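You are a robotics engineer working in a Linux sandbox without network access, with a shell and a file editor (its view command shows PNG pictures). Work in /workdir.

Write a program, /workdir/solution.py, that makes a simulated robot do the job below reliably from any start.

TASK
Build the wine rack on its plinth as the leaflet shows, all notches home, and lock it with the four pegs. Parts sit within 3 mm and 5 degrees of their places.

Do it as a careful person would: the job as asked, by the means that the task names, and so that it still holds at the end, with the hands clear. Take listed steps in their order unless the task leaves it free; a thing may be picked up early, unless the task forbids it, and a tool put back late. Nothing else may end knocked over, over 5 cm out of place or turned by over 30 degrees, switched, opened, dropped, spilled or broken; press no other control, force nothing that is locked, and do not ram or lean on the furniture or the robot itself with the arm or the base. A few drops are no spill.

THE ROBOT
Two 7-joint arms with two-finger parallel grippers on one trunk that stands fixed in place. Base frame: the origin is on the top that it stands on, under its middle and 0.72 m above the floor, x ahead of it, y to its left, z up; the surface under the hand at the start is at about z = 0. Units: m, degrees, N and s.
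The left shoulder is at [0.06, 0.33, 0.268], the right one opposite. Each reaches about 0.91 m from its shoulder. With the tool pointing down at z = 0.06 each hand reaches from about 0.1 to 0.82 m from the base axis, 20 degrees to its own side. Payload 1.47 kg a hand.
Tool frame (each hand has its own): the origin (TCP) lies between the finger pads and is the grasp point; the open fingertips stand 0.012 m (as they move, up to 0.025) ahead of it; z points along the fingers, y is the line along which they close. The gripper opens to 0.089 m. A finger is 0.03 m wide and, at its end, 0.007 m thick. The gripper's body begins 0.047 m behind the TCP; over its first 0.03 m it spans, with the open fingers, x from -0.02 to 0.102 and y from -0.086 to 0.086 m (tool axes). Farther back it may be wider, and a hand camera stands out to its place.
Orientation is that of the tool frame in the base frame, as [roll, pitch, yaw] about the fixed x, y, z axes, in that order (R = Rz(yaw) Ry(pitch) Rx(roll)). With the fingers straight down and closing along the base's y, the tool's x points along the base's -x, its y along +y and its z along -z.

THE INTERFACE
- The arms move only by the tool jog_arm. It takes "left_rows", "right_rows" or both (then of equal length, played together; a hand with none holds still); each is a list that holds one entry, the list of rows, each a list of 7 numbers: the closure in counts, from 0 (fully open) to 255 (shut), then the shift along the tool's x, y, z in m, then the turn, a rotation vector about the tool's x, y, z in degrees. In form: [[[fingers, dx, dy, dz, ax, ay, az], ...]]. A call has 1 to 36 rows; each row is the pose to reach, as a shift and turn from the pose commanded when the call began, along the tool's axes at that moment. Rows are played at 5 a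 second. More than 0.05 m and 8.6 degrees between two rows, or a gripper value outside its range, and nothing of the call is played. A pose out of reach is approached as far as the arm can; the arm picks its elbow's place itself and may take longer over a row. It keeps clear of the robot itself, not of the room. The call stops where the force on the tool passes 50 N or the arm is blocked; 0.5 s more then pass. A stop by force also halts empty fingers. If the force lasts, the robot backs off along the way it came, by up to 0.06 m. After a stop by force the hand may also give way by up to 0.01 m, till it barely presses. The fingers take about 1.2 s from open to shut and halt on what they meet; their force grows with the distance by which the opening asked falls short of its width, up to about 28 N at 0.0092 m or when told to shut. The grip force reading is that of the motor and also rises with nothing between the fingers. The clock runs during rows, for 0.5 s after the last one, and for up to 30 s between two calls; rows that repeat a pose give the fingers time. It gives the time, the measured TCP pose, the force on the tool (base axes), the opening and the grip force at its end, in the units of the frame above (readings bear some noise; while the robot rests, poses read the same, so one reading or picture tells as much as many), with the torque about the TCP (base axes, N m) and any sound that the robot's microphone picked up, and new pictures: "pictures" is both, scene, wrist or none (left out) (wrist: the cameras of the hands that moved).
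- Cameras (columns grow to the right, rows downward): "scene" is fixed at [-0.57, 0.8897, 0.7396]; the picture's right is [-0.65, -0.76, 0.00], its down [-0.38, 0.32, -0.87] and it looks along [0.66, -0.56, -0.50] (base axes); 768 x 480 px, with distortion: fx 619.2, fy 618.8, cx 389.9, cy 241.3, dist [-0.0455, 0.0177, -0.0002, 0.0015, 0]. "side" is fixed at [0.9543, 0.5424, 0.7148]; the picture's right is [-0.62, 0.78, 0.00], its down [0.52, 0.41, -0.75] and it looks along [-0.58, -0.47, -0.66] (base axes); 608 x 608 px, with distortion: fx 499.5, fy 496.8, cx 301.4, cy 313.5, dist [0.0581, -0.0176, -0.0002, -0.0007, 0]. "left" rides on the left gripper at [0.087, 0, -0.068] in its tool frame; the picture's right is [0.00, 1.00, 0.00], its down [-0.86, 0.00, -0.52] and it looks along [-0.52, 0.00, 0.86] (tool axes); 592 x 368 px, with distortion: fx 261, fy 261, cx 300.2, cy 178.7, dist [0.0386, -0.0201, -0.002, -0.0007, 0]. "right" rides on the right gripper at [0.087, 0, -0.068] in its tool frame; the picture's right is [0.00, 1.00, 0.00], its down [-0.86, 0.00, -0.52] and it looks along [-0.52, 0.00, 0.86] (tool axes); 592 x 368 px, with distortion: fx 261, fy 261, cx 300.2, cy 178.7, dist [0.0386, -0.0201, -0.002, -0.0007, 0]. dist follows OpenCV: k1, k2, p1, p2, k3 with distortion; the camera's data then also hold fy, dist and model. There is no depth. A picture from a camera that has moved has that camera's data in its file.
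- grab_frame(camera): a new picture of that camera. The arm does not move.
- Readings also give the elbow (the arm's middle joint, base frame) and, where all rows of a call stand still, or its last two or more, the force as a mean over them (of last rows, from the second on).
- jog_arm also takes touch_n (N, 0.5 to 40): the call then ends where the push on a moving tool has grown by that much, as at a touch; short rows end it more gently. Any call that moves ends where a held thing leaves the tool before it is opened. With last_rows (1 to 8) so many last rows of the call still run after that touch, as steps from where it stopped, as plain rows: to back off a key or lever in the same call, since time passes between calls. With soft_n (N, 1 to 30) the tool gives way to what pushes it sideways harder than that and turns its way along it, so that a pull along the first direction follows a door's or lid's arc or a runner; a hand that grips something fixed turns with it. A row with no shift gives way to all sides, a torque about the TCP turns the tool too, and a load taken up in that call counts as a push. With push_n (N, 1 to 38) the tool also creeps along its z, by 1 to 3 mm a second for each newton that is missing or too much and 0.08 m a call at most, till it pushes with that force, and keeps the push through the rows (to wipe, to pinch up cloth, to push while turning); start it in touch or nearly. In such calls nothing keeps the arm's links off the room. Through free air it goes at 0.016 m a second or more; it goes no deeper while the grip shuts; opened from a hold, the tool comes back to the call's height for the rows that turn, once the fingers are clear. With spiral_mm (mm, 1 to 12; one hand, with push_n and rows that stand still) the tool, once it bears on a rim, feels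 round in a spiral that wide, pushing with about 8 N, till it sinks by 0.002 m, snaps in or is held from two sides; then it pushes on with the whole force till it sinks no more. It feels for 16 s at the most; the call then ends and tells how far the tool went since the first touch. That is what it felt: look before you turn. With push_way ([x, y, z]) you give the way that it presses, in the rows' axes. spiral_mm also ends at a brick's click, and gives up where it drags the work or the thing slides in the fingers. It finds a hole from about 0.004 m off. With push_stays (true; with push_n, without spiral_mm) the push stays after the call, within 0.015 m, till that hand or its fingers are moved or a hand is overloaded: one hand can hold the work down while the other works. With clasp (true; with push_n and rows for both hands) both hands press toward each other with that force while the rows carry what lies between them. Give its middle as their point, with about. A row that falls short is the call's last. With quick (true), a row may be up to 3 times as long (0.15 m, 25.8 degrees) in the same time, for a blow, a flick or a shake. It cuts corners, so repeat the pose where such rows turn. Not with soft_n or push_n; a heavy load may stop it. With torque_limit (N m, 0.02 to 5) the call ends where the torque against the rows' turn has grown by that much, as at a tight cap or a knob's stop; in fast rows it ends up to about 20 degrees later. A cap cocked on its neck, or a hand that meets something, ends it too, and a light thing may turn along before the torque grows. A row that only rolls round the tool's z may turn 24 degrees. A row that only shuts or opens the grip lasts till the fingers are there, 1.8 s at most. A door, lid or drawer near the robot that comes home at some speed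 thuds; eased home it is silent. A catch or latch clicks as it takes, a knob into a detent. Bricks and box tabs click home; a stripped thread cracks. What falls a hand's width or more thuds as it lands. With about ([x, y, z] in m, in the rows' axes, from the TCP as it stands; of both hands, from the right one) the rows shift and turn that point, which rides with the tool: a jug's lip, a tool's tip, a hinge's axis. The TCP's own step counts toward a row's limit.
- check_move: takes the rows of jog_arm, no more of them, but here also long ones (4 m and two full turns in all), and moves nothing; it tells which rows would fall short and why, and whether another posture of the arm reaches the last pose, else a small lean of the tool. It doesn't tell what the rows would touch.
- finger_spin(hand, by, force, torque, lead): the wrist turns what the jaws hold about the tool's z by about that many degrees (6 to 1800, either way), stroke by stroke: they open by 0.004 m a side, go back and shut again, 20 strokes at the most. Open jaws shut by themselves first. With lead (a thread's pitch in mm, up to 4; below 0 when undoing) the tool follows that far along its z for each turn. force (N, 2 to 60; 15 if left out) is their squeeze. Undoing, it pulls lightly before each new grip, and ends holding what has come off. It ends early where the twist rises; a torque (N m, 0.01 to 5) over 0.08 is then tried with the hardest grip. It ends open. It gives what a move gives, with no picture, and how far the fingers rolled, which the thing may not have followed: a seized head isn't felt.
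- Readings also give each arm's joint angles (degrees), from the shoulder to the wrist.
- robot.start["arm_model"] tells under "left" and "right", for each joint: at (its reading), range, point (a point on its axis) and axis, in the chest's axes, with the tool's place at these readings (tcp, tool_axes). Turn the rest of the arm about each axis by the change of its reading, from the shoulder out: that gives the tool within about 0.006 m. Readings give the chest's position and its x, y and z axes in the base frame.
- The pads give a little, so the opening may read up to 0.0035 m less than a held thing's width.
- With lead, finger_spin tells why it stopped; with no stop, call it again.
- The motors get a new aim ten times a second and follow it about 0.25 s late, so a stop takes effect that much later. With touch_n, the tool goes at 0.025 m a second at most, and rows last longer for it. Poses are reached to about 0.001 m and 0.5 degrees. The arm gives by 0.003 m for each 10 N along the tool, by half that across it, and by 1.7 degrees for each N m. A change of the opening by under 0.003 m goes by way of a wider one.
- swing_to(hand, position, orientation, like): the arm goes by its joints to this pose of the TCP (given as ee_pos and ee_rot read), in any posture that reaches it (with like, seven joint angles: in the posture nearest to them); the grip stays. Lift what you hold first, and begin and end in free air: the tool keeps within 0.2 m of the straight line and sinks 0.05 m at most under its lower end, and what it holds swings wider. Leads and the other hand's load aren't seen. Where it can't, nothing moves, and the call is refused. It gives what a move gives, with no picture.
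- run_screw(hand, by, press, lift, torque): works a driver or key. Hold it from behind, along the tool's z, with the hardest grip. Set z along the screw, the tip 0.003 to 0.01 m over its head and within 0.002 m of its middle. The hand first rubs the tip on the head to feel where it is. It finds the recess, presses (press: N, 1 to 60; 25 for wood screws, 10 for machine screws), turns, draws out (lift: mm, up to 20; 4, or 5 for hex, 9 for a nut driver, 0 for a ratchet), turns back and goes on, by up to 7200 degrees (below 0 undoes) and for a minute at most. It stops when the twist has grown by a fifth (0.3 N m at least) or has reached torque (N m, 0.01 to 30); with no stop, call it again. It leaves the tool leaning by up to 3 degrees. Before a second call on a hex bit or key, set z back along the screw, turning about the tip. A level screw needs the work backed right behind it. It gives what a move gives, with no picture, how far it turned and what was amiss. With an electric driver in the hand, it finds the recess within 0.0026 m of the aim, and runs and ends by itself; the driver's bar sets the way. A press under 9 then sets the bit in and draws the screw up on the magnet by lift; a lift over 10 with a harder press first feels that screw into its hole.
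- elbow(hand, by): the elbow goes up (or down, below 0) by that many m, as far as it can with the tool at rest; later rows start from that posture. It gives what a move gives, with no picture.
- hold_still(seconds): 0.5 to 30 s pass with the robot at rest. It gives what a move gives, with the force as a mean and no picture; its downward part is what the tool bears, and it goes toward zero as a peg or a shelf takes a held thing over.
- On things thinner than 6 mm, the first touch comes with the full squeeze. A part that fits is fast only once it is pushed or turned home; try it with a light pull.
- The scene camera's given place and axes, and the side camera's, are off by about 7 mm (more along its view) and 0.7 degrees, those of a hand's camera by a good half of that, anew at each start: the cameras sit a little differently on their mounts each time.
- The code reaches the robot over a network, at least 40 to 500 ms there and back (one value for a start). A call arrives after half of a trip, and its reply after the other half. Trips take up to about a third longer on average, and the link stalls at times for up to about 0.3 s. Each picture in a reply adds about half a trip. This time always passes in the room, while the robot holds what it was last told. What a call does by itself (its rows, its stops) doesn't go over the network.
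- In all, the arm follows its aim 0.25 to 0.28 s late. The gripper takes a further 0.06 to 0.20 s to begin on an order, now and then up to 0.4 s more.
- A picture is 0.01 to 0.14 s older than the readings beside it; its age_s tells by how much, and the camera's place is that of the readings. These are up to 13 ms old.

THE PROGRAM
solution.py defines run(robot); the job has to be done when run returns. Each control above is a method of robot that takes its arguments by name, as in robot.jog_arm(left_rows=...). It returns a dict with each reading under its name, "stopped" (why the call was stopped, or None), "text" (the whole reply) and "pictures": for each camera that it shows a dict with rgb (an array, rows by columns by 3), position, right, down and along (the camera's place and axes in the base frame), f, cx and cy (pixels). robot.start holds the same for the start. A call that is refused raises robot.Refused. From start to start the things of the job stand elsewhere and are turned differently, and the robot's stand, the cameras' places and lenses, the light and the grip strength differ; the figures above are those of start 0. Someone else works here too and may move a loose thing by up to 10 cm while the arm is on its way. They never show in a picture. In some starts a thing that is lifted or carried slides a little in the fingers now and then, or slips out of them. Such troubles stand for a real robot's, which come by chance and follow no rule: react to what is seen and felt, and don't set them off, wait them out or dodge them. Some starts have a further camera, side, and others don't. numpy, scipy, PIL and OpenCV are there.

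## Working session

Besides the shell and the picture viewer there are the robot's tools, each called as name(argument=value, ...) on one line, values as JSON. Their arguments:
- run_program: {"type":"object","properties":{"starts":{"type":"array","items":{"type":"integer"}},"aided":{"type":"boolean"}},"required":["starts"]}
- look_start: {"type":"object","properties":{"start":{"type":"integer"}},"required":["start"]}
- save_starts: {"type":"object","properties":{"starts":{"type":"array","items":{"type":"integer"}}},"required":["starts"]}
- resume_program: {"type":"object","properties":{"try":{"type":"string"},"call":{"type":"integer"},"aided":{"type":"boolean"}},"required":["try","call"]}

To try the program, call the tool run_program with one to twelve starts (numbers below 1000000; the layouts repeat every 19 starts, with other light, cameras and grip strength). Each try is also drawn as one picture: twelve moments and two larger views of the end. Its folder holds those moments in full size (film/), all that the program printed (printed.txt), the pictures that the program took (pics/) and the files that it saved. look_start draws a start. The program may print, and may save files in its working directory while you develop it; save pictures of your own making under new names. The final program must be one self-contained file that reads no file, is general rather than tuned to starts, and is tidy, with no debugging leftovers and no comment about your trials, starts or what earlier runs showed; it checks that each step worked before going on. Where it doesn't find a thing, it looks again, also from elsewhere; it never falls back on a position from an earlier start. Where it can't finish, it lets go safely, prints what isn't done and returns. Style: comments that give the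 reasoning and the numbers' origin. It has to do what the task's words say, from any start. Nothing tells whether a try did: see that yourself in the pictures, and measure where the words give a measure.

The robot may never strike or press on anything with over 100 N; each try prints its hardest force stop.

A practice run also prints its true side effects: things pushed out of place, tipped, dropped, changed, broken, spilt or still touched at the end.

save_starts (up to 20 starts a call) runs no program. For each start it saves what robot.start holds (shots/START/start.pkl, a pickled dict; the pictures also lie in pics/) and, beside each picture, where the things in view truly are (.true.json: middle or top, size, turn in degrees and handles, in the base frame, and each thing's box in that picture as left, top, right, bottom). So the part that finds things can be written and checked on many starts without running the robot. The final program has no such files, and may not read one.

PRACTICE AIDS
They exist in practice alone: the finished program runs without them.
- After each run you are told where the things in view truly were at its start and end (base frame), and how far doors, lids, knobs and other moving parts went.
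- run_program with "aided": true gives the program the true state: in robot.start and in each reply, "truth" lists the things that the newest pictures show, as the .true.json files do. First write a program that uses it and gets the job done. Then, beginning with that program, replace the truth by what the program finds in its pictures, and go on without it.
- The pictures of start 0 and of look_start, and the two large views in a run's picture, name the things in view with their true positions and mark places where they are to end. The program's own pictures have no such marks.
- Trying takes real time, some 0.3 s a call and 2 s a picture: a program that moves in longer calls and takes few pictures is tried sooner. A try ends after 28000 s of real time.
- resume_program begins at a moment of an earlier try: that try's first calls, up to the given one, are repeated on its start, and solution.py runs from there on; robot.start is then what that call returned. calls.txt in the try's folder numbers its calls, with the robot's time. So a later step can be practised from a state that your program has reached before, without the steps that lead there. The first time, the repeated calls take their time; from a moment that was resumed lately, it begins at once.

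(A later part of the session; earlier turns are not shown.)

```bash
cd /workdir && cat src/85_build.py src/90_run.py
```

```text
# ---------------------------------------------------------------- the job

class Builder(Worker):
    """Works through the leaflet one step at a time, each chosen from how things stand."""

    def __init__(self, robot):
        super().__init__(robot)
        self.peg_spots = []  # where a peg can still be taken when the rack stands

    def open_places(self):
        """The empty places of the lowest layer that has any."""
        empty = [place for place in PLACES if place.number not in self.built]
        return [place for place in empty if place.layer == empty[0].layer]

    def loose(self, shape):
        return [body for body in self.lying_about() if body.shape is shape and body.base is None]

    def targets(self, places):
        """The poses in which a part may be let go at some places, and from how high it comes."""
        turns = range(0, 360, 30) if places[0].shape is PEG else (0, 180)
        poses = [shift(z=p.release) @ self.plinth.pose @ p.slot @ turn(Z, a) for p in places for a in turns]
        return poses, places[0].entry - places[0].release + HOVER

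    @contextlib.contextmanager
    def finished(self):
        """Plans in the room as it will be when only the pegs are left."""
        bodies = self.bodies
        self.bodies = [b for b in bodies if b.shape not in LAYERS]
        self.bodies += [Body(p.shape, self.plinth.pose @ p.slot, self.plinth) for p in PLACES if p.shape is not PEG]
        try:
            yield
        finally:
            self.bodies = bodies

    def test_of_spots(self, shape):
        """A test of whether a thing that waits at some pose can be brought from there to its place."""
        places = [p for p in PLACES if p.shape is shape and p.number not in self.built]
        targets = self.targets([p for p in places if p.layer == places[0].layer])
        room = self.finished if shape is PEG else contextlib.nullcontext
        body, grips, tried = Body(shape, stance(shape)), [], set()
        with room():
            for grip, hand in itertools.product(grips_for(body), HANDS):
                key = hand, grip.after.round(4).tobytes()
                if firm(shape, grip.after) and key not in tried and len(grips) < 10:
                    if all(h != hand or apart(g.after, grip.after)[1] > 5 for h, g in grips):
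                        tried.add(key)
                        grips += [(hand, grip)] * bool(self.best_put(hand, (body, inverse(grip.after)), *targets))

        def useful(where):
            body.pose = where
            with room():
                return any(self.plan_pick(hand, body, grip) for hand, grip in grips)
        return useful

    def plan_relay(self, bodies):
        """A pick with which one of the things can be put where it is easier to get, or None."""
        for body, grips_of in [(b, grips_for) for b in bodies] + [(b, odd_peg_grips) for b in bodies if b.shape is PEG]:
            picks = []
            for hand, _, grip in self.picks([body], grips_of):
                fit_for = body.shape is not PEG or from_above(PEG, grip.after)
                if fit_for and all(p.hand != hand or apart(p.grip.before, grip.before)[1] > 25 for p in picks):
                    picks += filter(None, [self.plan_pick(hand, body, grip)])
                    if len(picks) > 4:
                        break
            holds = [(pick.hand, inverse(pick.grip.after)) for pick in picks]
            upright = [hold for hold in holds if from_above(body.shape, inverse(hold[1]))]
            upright.sort(key=lambda hold: round(laid(body.shape, stance(body.shape), hold[1])[2, 3] / 0.004))
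            wait = upright and self.plan_wait(body, upright, self.test_of_spots(body.shape))
            for pick, (hand, in_hand) in zip(picks, holds):
                if in_hand is wait[1] if wait else body.shape is not PEG and self.plan_handover(hand, (body, in_hand)):
                    return pick
        return None

    def walled_in(self):
        """The pegs that the finished rack would keep the hands from."""
        pegs = []
        with self.finished():
            for peg in self.loose(PEG):
                if not any(apart(peg.pose, spot)[0] < 0.003 for spot in self.peg_spots):
                    if any(self.plan_pick(*option) for option in self.picks([peg]) if firm(PEG, option[2].after)):
                        self.peg_spots.append(peg.pose)
                    else:
                        pegs.append(peg)
        return pegs

    def deliver(self, hand):
        """Builds in what a hand holds or, if that can't be done now or with this grip, puts it down."""
        (body, in_hand), places = self.held[hand], self.open_places()
        if body.shape is places[0].shape and firm(body.shape, inverse(in_hand)):
            puts = itertools.islice(self.puts(hand, self.held[hand], *self.targets(places)), 10)
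            options = [(min(places, key=lambda p: apart(self.plinth.pose @ p.slot, put.target)[0]), put) for put in puts]
            watched = (option for option in options if any(True for _ in self.watching(hand, *option)))
            if options:
                return self.fit_in(hand, *next(watched, options[0]))
        upright = [(hand, in_hand)] * int(from_above(body.shape, inverse(in_hand)))
        wait = upright and self.plan_wait(body, upright, self.test_of_spots(body.shape))
        handover = not wait and body.shape is not PEG and self.plan_handover(hand, self.held[hand])
        if handover:
            return self.hand_over(hand, *handover)
        wait = wait or self.plan_wait(body, [(hand, in_hand)], lambda where: True)
        if wait is None:
            self.shunned = []
            raise Trouble("no place to put the %s down" % body.shape.name)
        return self.set_down(hand, *wait[2:])

    def in_the_way(self):
        """The loose things that have tumbled, and so may bear on others, or that lie on the plinth or the rack."""
        local = {body: apply(inverse(self.plinth.pose) @ body.pose, body.shape.balls[:, :3])
                 for shape in dict.fromkeys((*LAYERS, PEG)) for body in self.loose(shape)}
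        return [body for body, points in local.items() if tumbled(body) or (abs(points[:, :2]) < PLINTH.high[:2]).all(1).any()]

    def advance(self):
        """Does the next thing that needs doing."""
        if self.lost:
            return self.search()
        for hand in HANDS:
            if self.held[hand]:
                return self.deliver(hand)
        places = self.open_places()
        due, in_the_way = self.loose(places[0].shape), self.in_the_way()
        pick = self.plan_move([body for body in due if body in in_the_way], *self.targets(places))
        pick = pick or self.plan_relay(in_the_way) or places[0].shape is not PEG and self.plan_relay(self.walled_in())
        pick = pick or self.plan_move(due, *self.targets(places)) or self.plan_relay(due)
        if not pick:
            self.shunned = []
            raise Trouble("no way to bring a %s to its place" % places[0].shape.name)
        return self.take(pick)

    def build(self):
        """Goes on till all is built, or till one part has met with 10 setbacks or taken 30 steps.

        A search in vain counts as four setbacks, since it has covered the whole bench three times."""
        most = steps = setbacks = 0
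        while len(self.built) < len(PLACES):
            searching = bool(self.lost)
            try:
                self.advance()
            except Trouble as trouble:
                setbacks += 4 if searching else 1
                if setbacks >= 10:
                    raise
                print("Setback:", trouble)
            steps += 1
            if len(self.built) > most:
                most, steps, setbacks, self.shunned = len(self.built), 0, 0, []
            if steps >= 30:
                raise Trouble("no headway")

    def let_go(self, hand):
        """Puts down what a hand holds: on a free place if there is a way to one, else where it is, by feel."""
        wait = self.plan_wait(self.held[hand][0], [(hand, self.held[hand][1])], lambda where: True)
        if wait:
            with contextlib.suppress(Trouble):
                self.set_down(hand, *wait[2:])
        if self.held[hand]:
            self.slide(hand, -self.tool(hand)[2, 3] * Z, pace=0.012, touch_n=4)
            self.release(hand, self.gap(hand) + 0.01)

    def finish(self):
        """Leaves both hands empty and well clear of the rack, and tells what isn't done."""
        self.shunned = []
        for hand in HANDS:
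            with contextlib.suppress(Trouble):
                if self.held[hand]:
                    self.let_go(hand)
                if self.built:
                    self.retire(hand, np.c_[apply(self.plinth.pose, [(x, 0, 0.17) for x in (-0.08, 0.08)]), (0.2, 0.2)])
        missing = collections.Counter(place.shape.name for place in PLACES if place.number not in self.built)
        if missing:
            print("Not built in:", ", ".join("%d x %s" % (count, name) for name, count in missing.items()))
        else:
            print("The rack is built and pegged.")


def run(robot):
    builder = Builder(robot)
    try:
        builder.survey()
        builder.build()
    except Trouble as trouble:
        print("Stopped:", trouble)
    finally:
        builder.finish()
```

```bash
cd /workdir && cat src/80_work.py
```

```text
# ---------------------------------------------------------------- taking and putting

IN_PADS = play(4, 0.3, 4, 0.4, 3, 0.4)  # in the tool's axes: a thing may slide and turn between the pads, no more
BY_LUG = play(2, 1, 4, 4, 2, 2)  # a part that is held by a lug droops by some degrees, as the pads give
SHIFTED = play(1, 1, 0.4, 0.1, 0.1, 0.3)  # the plinth, which is loose
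HOME = 0.002  # a part counts as home within this; on a notch's edge it stands 10 mm higher


class Worker(Planner):
    """Takes things and puts them down or into the rack, checking each step."""

    def __init__(self, robot):
        super().__init__(robot)
        self.built = {}  # number of a place: the body in it

    def sagged(self, hand):
        """Poses to which a part in a hand may have slid down or swung between the pads."""
        if not self.held[hand] or self.held[hand][0].shape is PEG:
            return []
        body, pads = self.held[hand][0], self.tool(hand) @ shift(z=0.015)
        down, across = unit(-pads[2, :3] * (1, 0, 1)), self.held[hand][1][:3, 1]
        return [pads @ shift(*(down * way)) @ turn(across, angle) @ inverse(pads) @ body.pose
                for angle in (0, 5, -5, 11, -11, 18, -18) for way in (0, 0.007, 0.014, 0.021, 0.028)][1:]

    def grasp(self, hand, body, grip, weights):
        """Comes in on a thing in stages, looking at it before each, and shuts the fingers on it."""
        self.views, giver = [], other(hand)
        for distances, options in (((0.05,), {"pace": 0.015}), ((0.018, 0), {"pace": 0.005, "touch_n": 5})):
            self.look(hand)
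            if self.measure(body, self.views, weights, 9, self.sagged(giver)) is False:
                raise Trouble("the %s is not where it was" % body)
            if self.held[giver]:
                self.held[giver] = body, inverse(self.tool(giver)) @ body.pose
            at = body.pose @ grip.before
            stopped = self.creep(hand, at, -at[:3, 2], distances, **options)
        self.note("  down", stopped, inverse(at) @ self.tool(hand), self.force(hand))
        if apart(at, self.tool(hand))[0] > 0.003:
            if "force" in (stopped or ""):  # the other hand, or this one the other way round, would fare no better
                self.shunned += [(h, q) for h in HANDS for a in (0, 180) for q in self.arms[h].postures(at @ turn(Z, a))]
            raise Trouble("the fingers did not get to the %s: %s" % (body, stopped))
        self.step(hand, gap=0, rest=1)
        miss = untwist(inverse(at) @ self.tool(hand))
        self.note("  shut", self.gap(hand), self.last[hand + "_grip_force"], twist(miss), self.force(hand))
        if abs(self.gap(hand) - grip.width) > 0.005:
            self.step(hand, gap=grip.gap, rest=1)
            raise Trouble("the fingers did not shut on the %s" % body)
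        # The pads bring the thing into their middle plane; within that plane it stays where it was.
        self.held[hand], self.views = (body, inverse(grip.after @ twist(miss * (1, 0, 1, 0, 1, 0)))), []

    def ready(self, hand, gap):
        """Gives an empty hand an opening, where there is room for that."""
        self.withdraw(hand)
        if abs(self.gap(hand) - gap) > 0.002:
            self.step(hand, gap=gap)

    def take(self, pick):
        hand, body, grip = pick[:3]
        self.note("take", hand, body, grip.cost, grip.before, grip.gap, body.pose)
        self.ready(hand, grip.gap)
        self.go(hand, pick.approach[0], then=[*pick.approach, *pick.lift])
        try:
            self.grasp(hand, body, grip, resting(body))
        except Trouble:
            self.shunned.append((hand, pick.approach[-1]))
            if "out of reach" not in self.last["text"]:  # else the hand has only stopped short
                self.lose(body)
            raise
        self.lift(pick)

    def hand_over(self, hand, out, grip, approach):
        """Holds a part out, has the other hand take it, and backs off."""
        body, taker = self.held[hand][0], other(hand)
        self.note("hand over", hand, out[0], approach[0], grip.after)
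        self.ready(taker, grip.gap)
        self.go(hand, out[0], then=out)
        self.go(taker, approach[0], yields=False)
        try:
            self.grasp(taker, body, grip, play(4, 4, 4, 4, 3, 3))
        except Trouble:
            self.shunned.append((taker, approach[0]))
            self.line(taker, self.arms[taker].forward(approach[0])[0], pace=0.015)
            raise
        self.held[hand] = None
        self.step(hand, gap=self.gap(hand) + 0.008, rest=1)
        self.note("  given", self.force(hand), self.force(taker), self.torque(taker))
        self.step(hand, shift(z=-0.09), pace=0.015)

    def lift(self, pick):
        """Lifts by feel. No part weighs over 2 N, so more pull or a strong torque means that it is caught on something.

        It is then put back, to be pulled off from right over the catch. A notch that sits on a holder's lug takes 14 N."""
        hand, body, start = pick.hand, pick.body, self.tool(pick.hand)
        freeing = self.caught.pop(body, None) is not None
        for rise in (0.012 * unit(pick.rise), pick.rise):
            stopped = self.line(hand, shift(*rise) @ start, pace=0.005, touch_n=22 if freeing else 7)
            tipping = self.torque(hand) @ body.pose[:3, 1]
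            self.note("  lift", stopped, self.gap(hand), self.force(hand), tipping)
            if not freeing and abs(tipping) > 0.35 or stopped not in (None, "out of reach"):
                break
        else:
            return
        self.line(hand, start, pace=0.005, touch_n=25)
        self.release(hand, pick.grip.gap)
        self.lose(body)
        self.caught[body] = apply(body.pose, np.sign(tipping) * body.shape.high[0] * X)
        raise Trouble("the %s is caught on something" % body)

    def align(self, hand, place, slot, watched):
        """Measures the held thing and its seat in the same pictures, so that the cameras' errors drop out."""
        body, in_hand = self.held[hand]
        views = [self.look(other(hand))] if watched else []
        views.append(self.look(hand))
        if self.measure(self.plinth, views, SHIFTED) is False:
            self.lose(self.plinth)
            raise Trouble("the rack is not where it was")
        if watched or body.shape is not PEG:  # a peg's own hand sees too little of it
            weights, guesses = about(BY_LUG if by_lug(body.shape, in_hand) else IN_PADS, in_hand), self.sagged(hand)
            self.measure(body, views[:1], weights, 12, guesses)
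            if not self.measure(body, views, weights, 5) and body.shape is not PEG:  # the fingers may hide most of a peg
                if not self.measure(body, views, weights, 9, guesses):
                    raise Trouble("the %s is not seen in the hand" % body.shape.name)
            self.held[hand] = body, inverse(views[-1].tool) @ body.pose
            self.note("  in hand", in_hand, self.held[hand][1])
        return self.seat(place, slot, views)

    def seat(self, place, slot, views):
        """Where a thing has to go: the plinth's groove, the notches of the two parts under it, or a bar's hole."""
        seat = self.plinth.pose @ slot
        offsets = []
        for number in [p.number for p in PLACES if p.layer == place.layer - 1]:
            part = self.built[number]
            planned = part.pose
            span = RAIL_SPAN if part.shape is RAIL else SIDE_SPAN
            notch = min(((s * span, 0, part.shape.high[2]) for s in (-1, 1)), key=lambda n: np.linalg.norm(apply(planned, n) - seat[:3, 3]))
            if place.shape is not PEG or np.linalg.norm(apply(planned, notch) - seat[:3, 3]) < 0.03:
                self.measure(part, views, SEATED, 4)
                offsets.append([apply(inverse(seat) @ where, notch) for where in (planned, part.pose)])
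                part.pose = planned
        if not offsets:
            return seat
        planned, found = np.moveaxis(offsets, 1, 0)
        yaw = math.degrees(np.ptp(planned[:, 0]) and np.diff(found[:, 1])[0] / np.diff(planned[:, 0])[0])
        return seat @ flat(*(found - planned).mean(0), yaw)

    def release(self, hand, gap, leave=True):
        body, in_hand = self.held[hand]
        body.pose, self.held[hand], self.views = self.tool(hand) @ in_hand, None, []
        self.step(hand, gap=gap, rest=1)
        if leave:
            self.step(hand, shift(z=-0.06), pace=0.015)

    def height(self, hand, seat):
        return (self.tool(hand) @ self.held[hand][1])[2, 3] - seat[2, 3]

    def log(self, tag, hand, seat, *more):
        self.note("  " + tag, inverse(seat) @ self.tool(hand) @ self.held[hand][1], self.force(hand), self.torque(hand), *more)

    def sink(self, hand, seat):
        """Lowers what the hand holds till it bears on something. Returns whether it is then home."""
        way = self.tool(hand)[:3, :3].T @ Z * -(self.height(hand, seat) + 0.005)
        stopped = self.step(hand, pose(way), pace=0.002, touch_n=7)
        self.log("sink", hand, seat, bool(stopped))
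        return self.height(hand, seat) < HOME

    def wiggle(self, hand, seat, radius):
        """Pushes down lightly and moves the thing about in a small loop, till the notches' lead-ins take it."""
        to_tool = inverse(self.tool(hand))
        centre = shift(z=self.height(hand, seat)) @ seat @ inverse(self.held[hand][1])
        loop = [shift(radius * cosd(a), radius * sind(a)) for a in range(0, 361, 45)] + [np.eye(4)] * 3
        stopped = self.jog(hand, [untwist(to_tool @ move @ centre) for move in loop], push_n=4, push_way=(-to_tool[:3, 2]).tolist())
        self.log("wiggle", hand, seat, stopped)

    def insert(self, hand, place, seat):
        """Lowers what the hand holds onto its seat and feels about there. Returns whether it went home.

        A peg's tip finds its hole from 1.5 mm off. Dragged over the bar it would stick and swing the peg between
        the pads, so it is lifted from try to try, first to the two sides toward which it can swing."""
        at, over = seat @ inverse(self.held[hand][1]), place.entry - place.release
        self.creep(hand, at, Z, over + np.array([0.014, 0.007, 0.002]), pace=0.006)
        self.log("creep", hand, seat)
        for attempt, angle in enumerate((90, 270, 30, 210, 150, 330)[:6 if place.shape is PEG else 2]):
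            if self.sink(hand, seat):
                return True
            if place.shape is PEG and self.height(hand, seat) > over - 0.003:
                aside = apply(turn(Z, angle), 0.0022 * unit(at[:3, 1] * (1, 1, 0)))
                self.creep(hand, shift(*aside) @ at, Z, over + np.array([0.005, 0.002]), pace=0.006)
            else:
                self.wiggle(hand, seat, 0.0018 if attempt else 0.001)
        return self.sink(hand, seat)

    def watching(self, hand, place, put):
        """Up to four postures from which the other hand can watch a put: a part's two ends, or a peg's shaft."""
        body, in_hand = self.held[hand]
        end = 0 if body.shape is PEG else body.shape.high[0] - 0.02
        points = apply(put.target, [(x, 0, place.entry + 0.02 if end else -0.01) for x in (-end, end)])
        return itertools.islice(self.lookouts(hand, points, (put.target @ inverse(in_hand))[:3, 1], put.postures), 4)

    def stand_by(self, hand, place, put):
        """Takes the other hand to where it watches a put. Returns whether it got there."""
        for q in self.watching(hand, place, put):
            with contextlib.suppress(Blocked):
                self.go(other(hand), q, yields=False)
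                return True
        return False

    def fit_in(self, hand, place, put):
        body = self.held[hand][0]
        slot = inverse(self.plinth.pose) @ put.target
        self.note("fit", hand, place.shape.name, slot, put.postures[0])
        self.go(hand, put.postures[0], then=put.postures)
        watched = self.stand_by(hand, place, put)
        self.note("  watched", watched, self.joints(other(hand)))
        with self.attempt(hand, put.postures[0]):
            for _ in range(3):
                seat = self.align(hand, place, slot, watched)
                if self.insert(hand, place, seat):
                    break
                self.slide(hand, (place.entry - place.release + HOVER - self.height(hand, seat)) * Z, pace=0.008)
            else:
                raise Trouble("the %s does not go in" % body.shape.name)
        self.release(hand, put.gap, leave=body.shape is not PEG)
        body.base, body.on_base = self.plinth, shift(z=-place.release) @ slot
        self.built[place.number] = body
        if body.shape is not PEG or not self.press(hand, body):
            views = [self.look(h) for h in HANDS if watched or h == hand]
            self.measure(self.plinth, views, SHIFTED)
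            self.check(place.number, views)

    def press(self, hand, peg):
        """Pushes a peg home with the lower edge of the shut fingers, 3 mm past the middle of its head.

        They aim 6 mm too deep, which gives 5 to 10 N. Returns whether the head stopped them at the right height."""
        tool = self.tool(hand)
        edge = np.array([-math.copysign(PAD, tool[2, 0]), 0, tip_ahead(0)])
        over = apply(peg.pose, PEG_HEAD * Z) + 0.003 * tool[:3, 2] * (1, 1, 0)
        at = pose(over - tool[:3, :3] @ edge, tool[:3, :3])
        clear = at[2, 3] - tool[2, 3] + 0.022  # over the head, should it have stayed where it was let go
        self.slide(hand, clear * Z, pace=0.01)
        self.line(hand, shift(z=0.022) @ at, gap=0, pace=0.002, rest=2)
        self.line(hand, shift(z=-0.006) @ at, pace=0.002, touch_n=10)
        self.note("  press", inverse(at) @ self.tool(hand), (self.tool(hand) - at)[2, 3], self.force(hand))
        home = abs(self.tool(hand)[2, 3] - at[2, 3]) < HOME + 0.0005
        self.slide(hand, 0.02 * Z, pace=0.01)
        self.step(hand, shift(z=-0.05), gap=0.03, pace=0.015)
        return home

    def check(self, number, views):
        """Makes sure that a built part is home at both ends. If it isn't, it counts as loose again."""
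        body = self.built[number]
        planned = body.pose
        seen = self.measure(body, views, play(2, 2, 8, 2, 3, 1), 12)
        ends = apply(inverse(planned) @ body.pose, np.outer((-1, 1), body.shape.high * X))
        if seen and abs(ends[:, 2]).max() < HOME + 0.0005:
            body.pose = planned
            return
        body.base, body.pose = None, body.pose
        del self.built[number]
        if not seen:
            self.lose(body)
        raise Trouble("the %s is not home" % body)

    def set_down(self, hand, where, put):
        """Lowers what the hand holds to rest at `where`, by feel, and looks at how it came to rest."""
        body = self.held[hand][0]
        self.note("set down", hand, body.shape.name, put.target)
        self.go(hand, put.postures[0], then=put.postures)
        at = put.target @ inverse(self.held[hand][1])
        stopped = self.creep(hand, at, Z, (0.02, -0.002), pace=0.004, touch_n=3)
        self.log("down", hand, put.target, stopped)
        self.release(hand, put.gap)
        body.pose = where
        if self.measure(body, [self.look(hand)], resting(body), 12) is False:
            self.lose(body)
            raise Trouble("the %s is not where it was put" % body)
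```

```bash
cd /workdir && cat src/60_watch.py
```

```text
# ---------------------------------------------------------------- looking about

FLAT = play(15, 15, 0.2, 0.1, 0.1, 5)  # a thing that lies flat on the table
PROPPED = play(10, 10, 3, 1.5, 2.5, 4)  # a part, which may rest on a holder with one end
ROLLED = play(5, 5, 5, 15, 15, 1)  # a peg
ANYHOW = play(8, 8, 8, 8, 4, 4)  # a part that has fallen
SEATED = play(0.4, 0.4, 0.3, 0.4, 0.1, 0.2)  # a part in the rack, as far as the play in the notches allows
KIT = {LEAFLET: 1, PLINTH: 1, PANEL: 4, RAIL: 6, RUNNER: 2, BAR: 2, BLOCK: 1, **dict.fromkeys(HOLDERS, 1), PEG: 4}


def freedom(shape):
    return ROLLED if shape is PEG else PROPPED if shape in LAYERS else FLAT


def resting(body):
    """Weights for seeing once more a thing whose height and lean are known."""
    return about(play(10, 10, 0.5, 0.5, 0.5, 5), pose(rotation=body.pose[:3, :3]))


def out_of_bounds(*boxes):
    """A body that no picture shows, to keep the arms off places where unknown things may be."""
    return Body(Shape("unseen", None, [], boxes), np.eye(4))


class Watcher(Mover):
    """Takes pictures with the hands' cameras and keeps the list of bodies true to them."""

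    def __init__(self, robot):
        super().__init__(robot)
        self.cameras = {h: Camera() for h in HANDS}
        self.views = []  # those taken since a thing was last moved
        self.bench = None

    def all(self, shape):
        return [body for body in self.bodies if body.shape is shape]

    @property
    def plinth(self):
        return next(body for body in self.bodies + self.lost if body.shape is PLINTH)

    def look(self, hand):
        picture = self.robot.grab_frame(camera=hand)["pictures"][hand]
        behind_wrist = (self.arm_balls[hand][1] < 4).sum()
        centres, radii, _ = self.balls(other(hand), self.joints(other(hand)))
        balls = np.vstack([self.trunk, np.c_[centres[0], radii], self.balls_now(hand)[:behind_wrist]])
        view = View(picture, self.cameras[hand], self.tool(hand), self.gap(hand), balls)
        self.views.append(view)
        for holder, load in self.held.items():
            if load:
                load[0].pose = (view.tool if holder == hand else self.tool(holder)) @ load[1]
        return view

    def visible(self):
        return [body for body in self.bodies if body.shape.colour]

    def best_fit(self, body, starts, views, weights, reach):
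        """Fits a body from several poses, till one fit is plainly right, and leaves it at the best."""
        best = None
        for start in starts:
            body.pose = start
            match = fit({body: (start, weights)}, views, self.visible(), reach)[body]
            merit = match.share + 0.3 * match.weakest - 8 / (match.count + 1)  # a few marks find edges anywhere
            if best is None or merit > best[0]:
                best = merit, match, body.pose
            if match.share > 0.66 and match.weakest > 0.55 and match.count > 50:
                break
        _, match, body.pose = best
        return match

    def measure(self, body, views, weights, reach=6, guesses=()):
        """Fits a body to fresh views, from where it should be and from any other guesses at its pose.

        Returns whether they show it near one of these, or None if too little of it is in sight to tell."""
        before = body.pose
        match = self.best_fit(body, [before, *guesses], views, weights, reach)
        self.note("  measure", body.shape.name, *match, inverse(before) @ body.pose)
        seen = None if match.count < 15 else bool(match.share > 0.42 and match.weakest > 0.25)  # good: 0.6 and 0.45
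        if not seen:
            body.pose = before
        return seen

    def viewpoints(self, hand, points, sights, skip):
        """Postures with a free sight on some points, whose middle then lies 10 degrees over the picture's, clear of
        the fingers. A sight is the heading and the tilt of the view, a turn of the picture, and a distance."""
        mount, middle = self.cameras[hand].mount, np.mean(points, 0)
        lean = math.degrees(math.asin(-mount[0, 2])) - 10
        for heading, tilt, roll, distance in sights:
            slant = turn(Z, heading) @ turn(Y, -tilt) @ turn(Z, roll)
            tool = slant @ DOWN @ turn(Y, lean)
            eye = middle + distance * slant[:3, 2]
            tool[:3, 3] = eye - tool[:3, :3] @ mount[:3, 3]
            q = self.arms[hand].posture(tool)
            if q is None or abs(q[4]) > 100 or self.clearance(hand, q, load=self.held[hand])[0] < 0.025:
                continue
            lines = np.linspace(eye, points, 16)[:-2].reshape(-1, 3)
            gaps = [body.distance(lines).min() for body in self.bodies if body.shape.colour and body not in skip]
            if min(*gaps, between_balls(lines[None], np.zeros(len(lines)), self.trunk)[0]) > 0.008:
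                yield q, eye

    def look_at(self, point, distance, roll=0, tilts=(0, 20, 35, 50), hands=None, skip=(), headings=None):
        """A view of a point from about that far, by the nearer hand if it can; None if there is no way."""
        for hand in hands or sorted(HANDS, key=lambda h: np.linalg.norm(point - self.arms[h].shoulder)):
            outward = math.degrees(math.atan2(*(point - self.arms[hand].shoulder)[1::-1]))
            bearings = np.subtract(headings, outward) if headings else (0, 50, -50, 100, -100)
            sights = [(outward + bearing, tilt, roll + more - bearing, distance) for tilt in tilts
                      for bearing in (bearings if tilt else (0,)) for more in (0, 40, -40, 80, -80, 180)]
            for q, eye in itertools.islice(self.viewpoints(hand, point[None], sights, skip), 3):
                with contextlib.suppress(Blocked):
                    self.go(hand, q, sight=np.c_[np.linspace(eye, point, 5)[:4], np.linspace(0.05, 0.4 * distance, 4)])
                    return self.look(hand)
        return None

    def lookouts(self, hand, points, normal, postures):
        """Postures from which the other hand can watch some points along a normal while this one goes through some
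        postures. A hand's own camera looks along what it holds and can't tell a slide from a tilt; from the side,
        both show."""
        watcher, heading = other(hand), math.degrees(math.atan2(normal[1], normal[0]))
        centres, radii, on_arm = self.balls(hand, postures, load=self.held[hand])
        swept = np.c_[centres.reshape(-1, 3), np.tile(radii, len(centres))]
        arm = np.c_[centres[0], radii][:on_arm]
        options = itertools.product((0, 22, -22, 40, -40, 55, -55), (62, 50, 74, 38), (0, 90, -90, 180), (0.27, 0.35, 0.46, 0.6))
        options = sorted(options, key=lambda o: (o[0] / 35) ** 2 + ((o[1] - 62) / 22) ** 2 + abs(o[2]) / 400 + o[3] / 0.1)
        sights = [(heading + side + o[0], *o[1:]) for o in options for side in (0, 180)]
        for q, eye in self.viewpoints(watcher, points, sights, [self.held[hand][0]] + [b for b in self.bodies if b.base]):
            lines = np.linspace(eye, points, 12).reshape(1, -1, 3)
            if between_balls(*self.balls(watcher, q)[:2], swept)[0] > 0.04:
                if between_balls(lines, np.zeros(lines.shape[1]), arm)[0] > 0.01:
                    yield q

    # ---- the first survey

    def find_room(self):
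        """Finds the bench, and with it the wall. Till then the hands only rise, draw in and turn where they are."""
        for hand in HANDS:
            self.slide(hand, max(0.32 - self.tool(hand)[2, 3], 0.005) * Z, gap=OPEN, pace=0.04)  # the leaflet is 0.265 m tall
            out = (self.tool(hand)[:3, 3] - self.arms[hand].shoulder) * (1, 1, 0)
            inward = -unit(out) * max(np.linalg.norm(out) - 0.48, 0)  # farther out, not every turn can be reached
            self.slide(hand, inward + (0.42 - self.tool(hand)[2, 3]) * Z, pace=0.04)
            self.look(hand)
        for lean in (0, -25):  # the second round looks farther out
            for hand in HANDS:
                centre, arm = self.tool(hand)[:3, 3], self.arms[hand]
                postures = [arm.posture(flat(*centre, yaw) @ DOWN @ turn(Y, lean), self.joints(hand)) for yaw in (180, 90, -90, 0)]
                postures = sorted((q for q in postures if q is not None), key=lambda q: q[6] * -np.sign(self.joints(hand)[6]))
                for q in postures:
                    if self.clearance(hand, self.steps(self.joints(hand), q), idle=True).min() > 0.01:
                        self._swing(hand, self.joints(hand), q)
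                        self.look(hand)
            for camera in self.cameras.values():
                camera.learn_table([view for view in self.views if view.camera is camera])
            where = find_bench(self.views)
            if where is not None:
                self.bench = Body(BENCH, where)
                fit({self.bench: (where, FLAT)}, self.views, [], 12)
                self.bodies.append(self.bench)
                return
        raise Trouble("the bench was not found")

    def scan(self, number):
        """Pictures of the whole bench from about 0.42 m; each round takes them from other places and sides."""
        step = (0, 0.08, -0.08)[number % 3]
        spots = [apply(self.bench.pose, (x + step, y * (-1) ** i + step / 2, 0))
                 for i, x in enumerate((-0.46, -0.16, 0.14, 0.44)) for y in (-0.19, 0.13)]
        for i, spot in enumerate(spots):
            self.look_at(spot, 0.44, (60, -60, 150)[(i + number) % (3 if number else 2)])

    def adopt(self, shape, views, frame, half):
        """Adds the things of a kind that are still missing, as far as the views show them within a rectangle."""
        known = [b for b in self.lying_about() if shape is PEG or b.shape not in HOLDERS]
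        lost = [b for b in self.lost if b.shape is shape]
        if shape is PEG:
            found = peg_candidates(views, frame, half, known)
        elif shape in LAYERS and lost:
            found = self.find_tumbled(shape, views, frame, half)
        else:
            found = upright_candidates(shape, views, frame, half, known, KIT[shape] + 2)
        if shape is HOLDERS[2] and self.all(PANEL):  # the panels hide most of their holder, so it is sought under them
            middle = np.mean([panel.middle for panel in self.all(PANEL)], 0)
            found.append((flat(*middle[:2], 0, yaw_of(self.all(PANEL)[0].pose) + 90), 0.3))
        # Real things score 0.45 or more and 0.6 of their marks find an edge; holders are dark and mostly covered.
        least_score, least_share = (0.2, 0.35) if shape in HOLDERS + (LEAFLET,) else (0.35, 0.58 if shape is PEG else 0.45)
        for where, score in sorted(found, key=lambda c: -c[1]):
            if len(self.all(shape)) >= KIT[shape] or score < least_score:
                break
            body = Body(shape, where)
            if self.overlaps(body):
                continue
            first = shape is PLINTH and not any(camera.known for camera in self.cameras.values())
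            share, count, _ = fit({body: (where, freedom(shape))}, views, known + [self.bench], 5 if shape in LAYERS else 9, first)[body]
            self.note("found", body, score, share, count)
            if share > least_share and count >= 30 and not self.overlaps(body):
                if lost:  # it stays the same body, with what is built on it and what is known of it
                    found_again = min(lost, key=lambda b: np.linalg.norm(b.middle - body.middle))
                    found_again.pose, body = body.pose, found_again
                    lost.remove(body)
                    self.lost.remove(body)
                self.bodies.append(body)

    def find_tumbled(self, shape, views, frame, half):
        """A list of the best pose for one more part of a kind and its score, if its edges bear that out."""
        found = tumbled_candidates(shape, views, frame, half, self.visible(), self.random)
        starts = [where for where, score in found if score > 0.1]
        if not starts:
            return []
        body = Body(shape, starts[0])
        match = self.best_fit(body, starts, views, ANYHOW, 9)
        self.note("tumbled", shape.name, len(starts), found[0][1], *match, body.pose)
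        if match.share < 0.55 or match.weakest < 0.4 or match.count < 80:  # wrong ones get a share of 0.5
            return []
        poses = body.pose, body.pose @ shift(z=shape.high[2]) @ turn(X, 180)
        if shape is PANEL:  # it has no top or bottom
            return [(max(poses, key=lambda where: where[2, 2]), match.share)]
        # Most edges fit either way up. Of the telling ones, 0.65 find an edge the right way up and 0.3 the wrong.
        probes = [Body(shape.telling, where) for where in poses]
        shares = [fit({probe: (probe.pose, SEATED)}, views, self.visible(), 3)[probe].share for probe in probes]
        self.note("  way up", shares)
        return [(poses[np.argmax(shares)], match.share)] * int(max(shares) > 0.5)

    def note(self, *what):
        pass

    def overlaps(self, body):
        """Whether the core of a body lies inside one that it could be mistaken for."""
        core = apply(body.pose, body.shape.balls[:, :3] if body.shape in LAYERS + (PEG,) else body.shape.boxes.mean(2))
        return any(b.distance(core).min() < (0 if b.shape is PEG else -0.002) for b in self.lying_about()
                   if b is not body and (b.shape.colour == "grey") == (body.shape.colour == "grey"))

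    def lying_about(self):
        """The things on the bench that are in neither hand."""
        held = [load[0] for load in self.held.values() if load]
        return [b for b in self.bodies if b.shape in KIT and b not in held and b.base not in self.lost]

    def settle(self, views):
        """Fits all things and both cameras' mounts together."""
        seen = self.visible()
        priors = {b: (flat(*b.pose[:2, 3], 0, yaw_of(b.pose)) if freedom(b.shape) is FLAT else b.pose, freedom(b.shape)) for b in seen}
        return fit(priors, views, seen, 5, cameras=True)

    def survey(self):
        """Finds every thing of the job. Till then the arms keep above the tallest there could be."""
        unseen = out_of_bounds((0.215, 2, -2, 2, -1, 0.275), (-2, 2, -2, 2, -1, 0.12))
        self.bodies.append(unseen)
        self.find_room()
        for number in range(3):
            self.scan(number)
            for shape, count in KIT.items():
                if len(self.all(shape)) < count:
                    self.adopt(shape, self.views, self.bench.pose, (0.65, 0.39))
                    if shape in (PLINTH, BLOCK) and self.all(PLINTH):
                        self.settle(self.views)
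            missing = [shape.name for shape, count in KIT.items() if len(self.all(shape)) < count and shape.colour != "grey"]
            if not missing:
                break
        if not self.all(LEAFLET) or not self.all(PLINTH):
            raise Trouble("not found: " + ", ".join(missing))
        self.bodies.remove(unseen)
        # The mounts' turn and shift can only be told apart with near pictures too, taken from opposite sides.
        for hand in HANDS:
            ends = [apply(self.plinth.pose, (s * 0.12, 0, PLINTH_TOP)) for s in (-1, 1)]
            end = min(ends, key=lambda point: np.linalg.norm(point - self.arms[hand].shoulder))
            for roll, tilts in ((80, (0, 20, 35, 50)), (-100, (0, 20, 35, 50)), (180, (35, 50))):
                self.look_at(end, 0.21, roll, tilts, [hand])
        self.settle(self.views)
        for camera in self.cameras.values():
            camera.known = True

    # ---- things that are not where they were

    def review(self):
        """Fits the loose things to the latest views, and gives up as lost those that should show there and don't."""
        for body in self.lying_about():
            if body.base is None and body.shape in LAYERS + (PLINTH, PEG):
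                before = body.pose
                share, count, weakest = fit({body: (before, resting(body))}, self.views, self.visible(), 4)[body]
                self.note("  review", body, share, count, weakest, inverse(before) @ body.pose)
                if count < 60:
                    body.pose = before
                elif share < 0.4 or weakest < 0.2:
                    body.pose = before
                    self.lose(body)

    def look_around(self, point):
        """Takes views of a place from above and from four sides, as far as the arms reach."""
        self.look_at(point, 0.38, skip=self.lying_about())
        for heading in (0, 90, 180, 270):
            self.look_at(point, 0.36, 0, (38, 25), skip=self.lying_about(), headings=[heading + a for a in (0, 25, -25)])

    def take_stock(self):
        """Finds what is lost in the latest views, and what else they show to have moved. Returns what was found."""
        found = []
        for number in range(6):
            missing = list(self.lost)
            for shape in {body.shape: None for body in missing}:
                self.adopt(shape, self.views, self.bench.pose, (0.65, 0.39))
            found += [body for body in missing if body not in self.lost]
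            if number and self.lost == missing:
                break
            self.review()
        return found

    def search(self):
        """Looks for the lost things: around where they were last known, then all over the bench, and closely where
        they turn up. Meanwhile the arms keep above a standing panel's height."""
        for hand in HANDS:
            self.withdraw(hand)
            if not self.held[hand] and self.clearance(hand, self.joints(hand), OPEN, idle=True)[0] > 0.005:
                self.step(hand, gap=OPEN)  # out of the picture's middle
        unseen = out_of_bounds((-2, 2, -2, 2, -1, 0.11))
        self.bodies.append(unseen)
        self.views, found, visited, scans = [], [], [], 0
        try:
            while len(visited) < 5:
                places = [body.middle * (1, 1, 0) + 0.03 * Z for body in self.lost + found]
                places = [place for place in places if all(np.linalg.norm(place - seen) > 0.14 for seen in visited)]
                if places:
                    visited.append(places[0])
                    self.look_around(places[0])
                elif self.lost and scans < 3:
                    self.scan(scans)
                    scans += 1
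                else:
                    break
                found += self.take_stock()
        finally:
            self.bodies.remove(unseen)
        if self.lost:
            raise Trouble("not found again: " + ", ".join(body.shape.name for body in self.lost))
```

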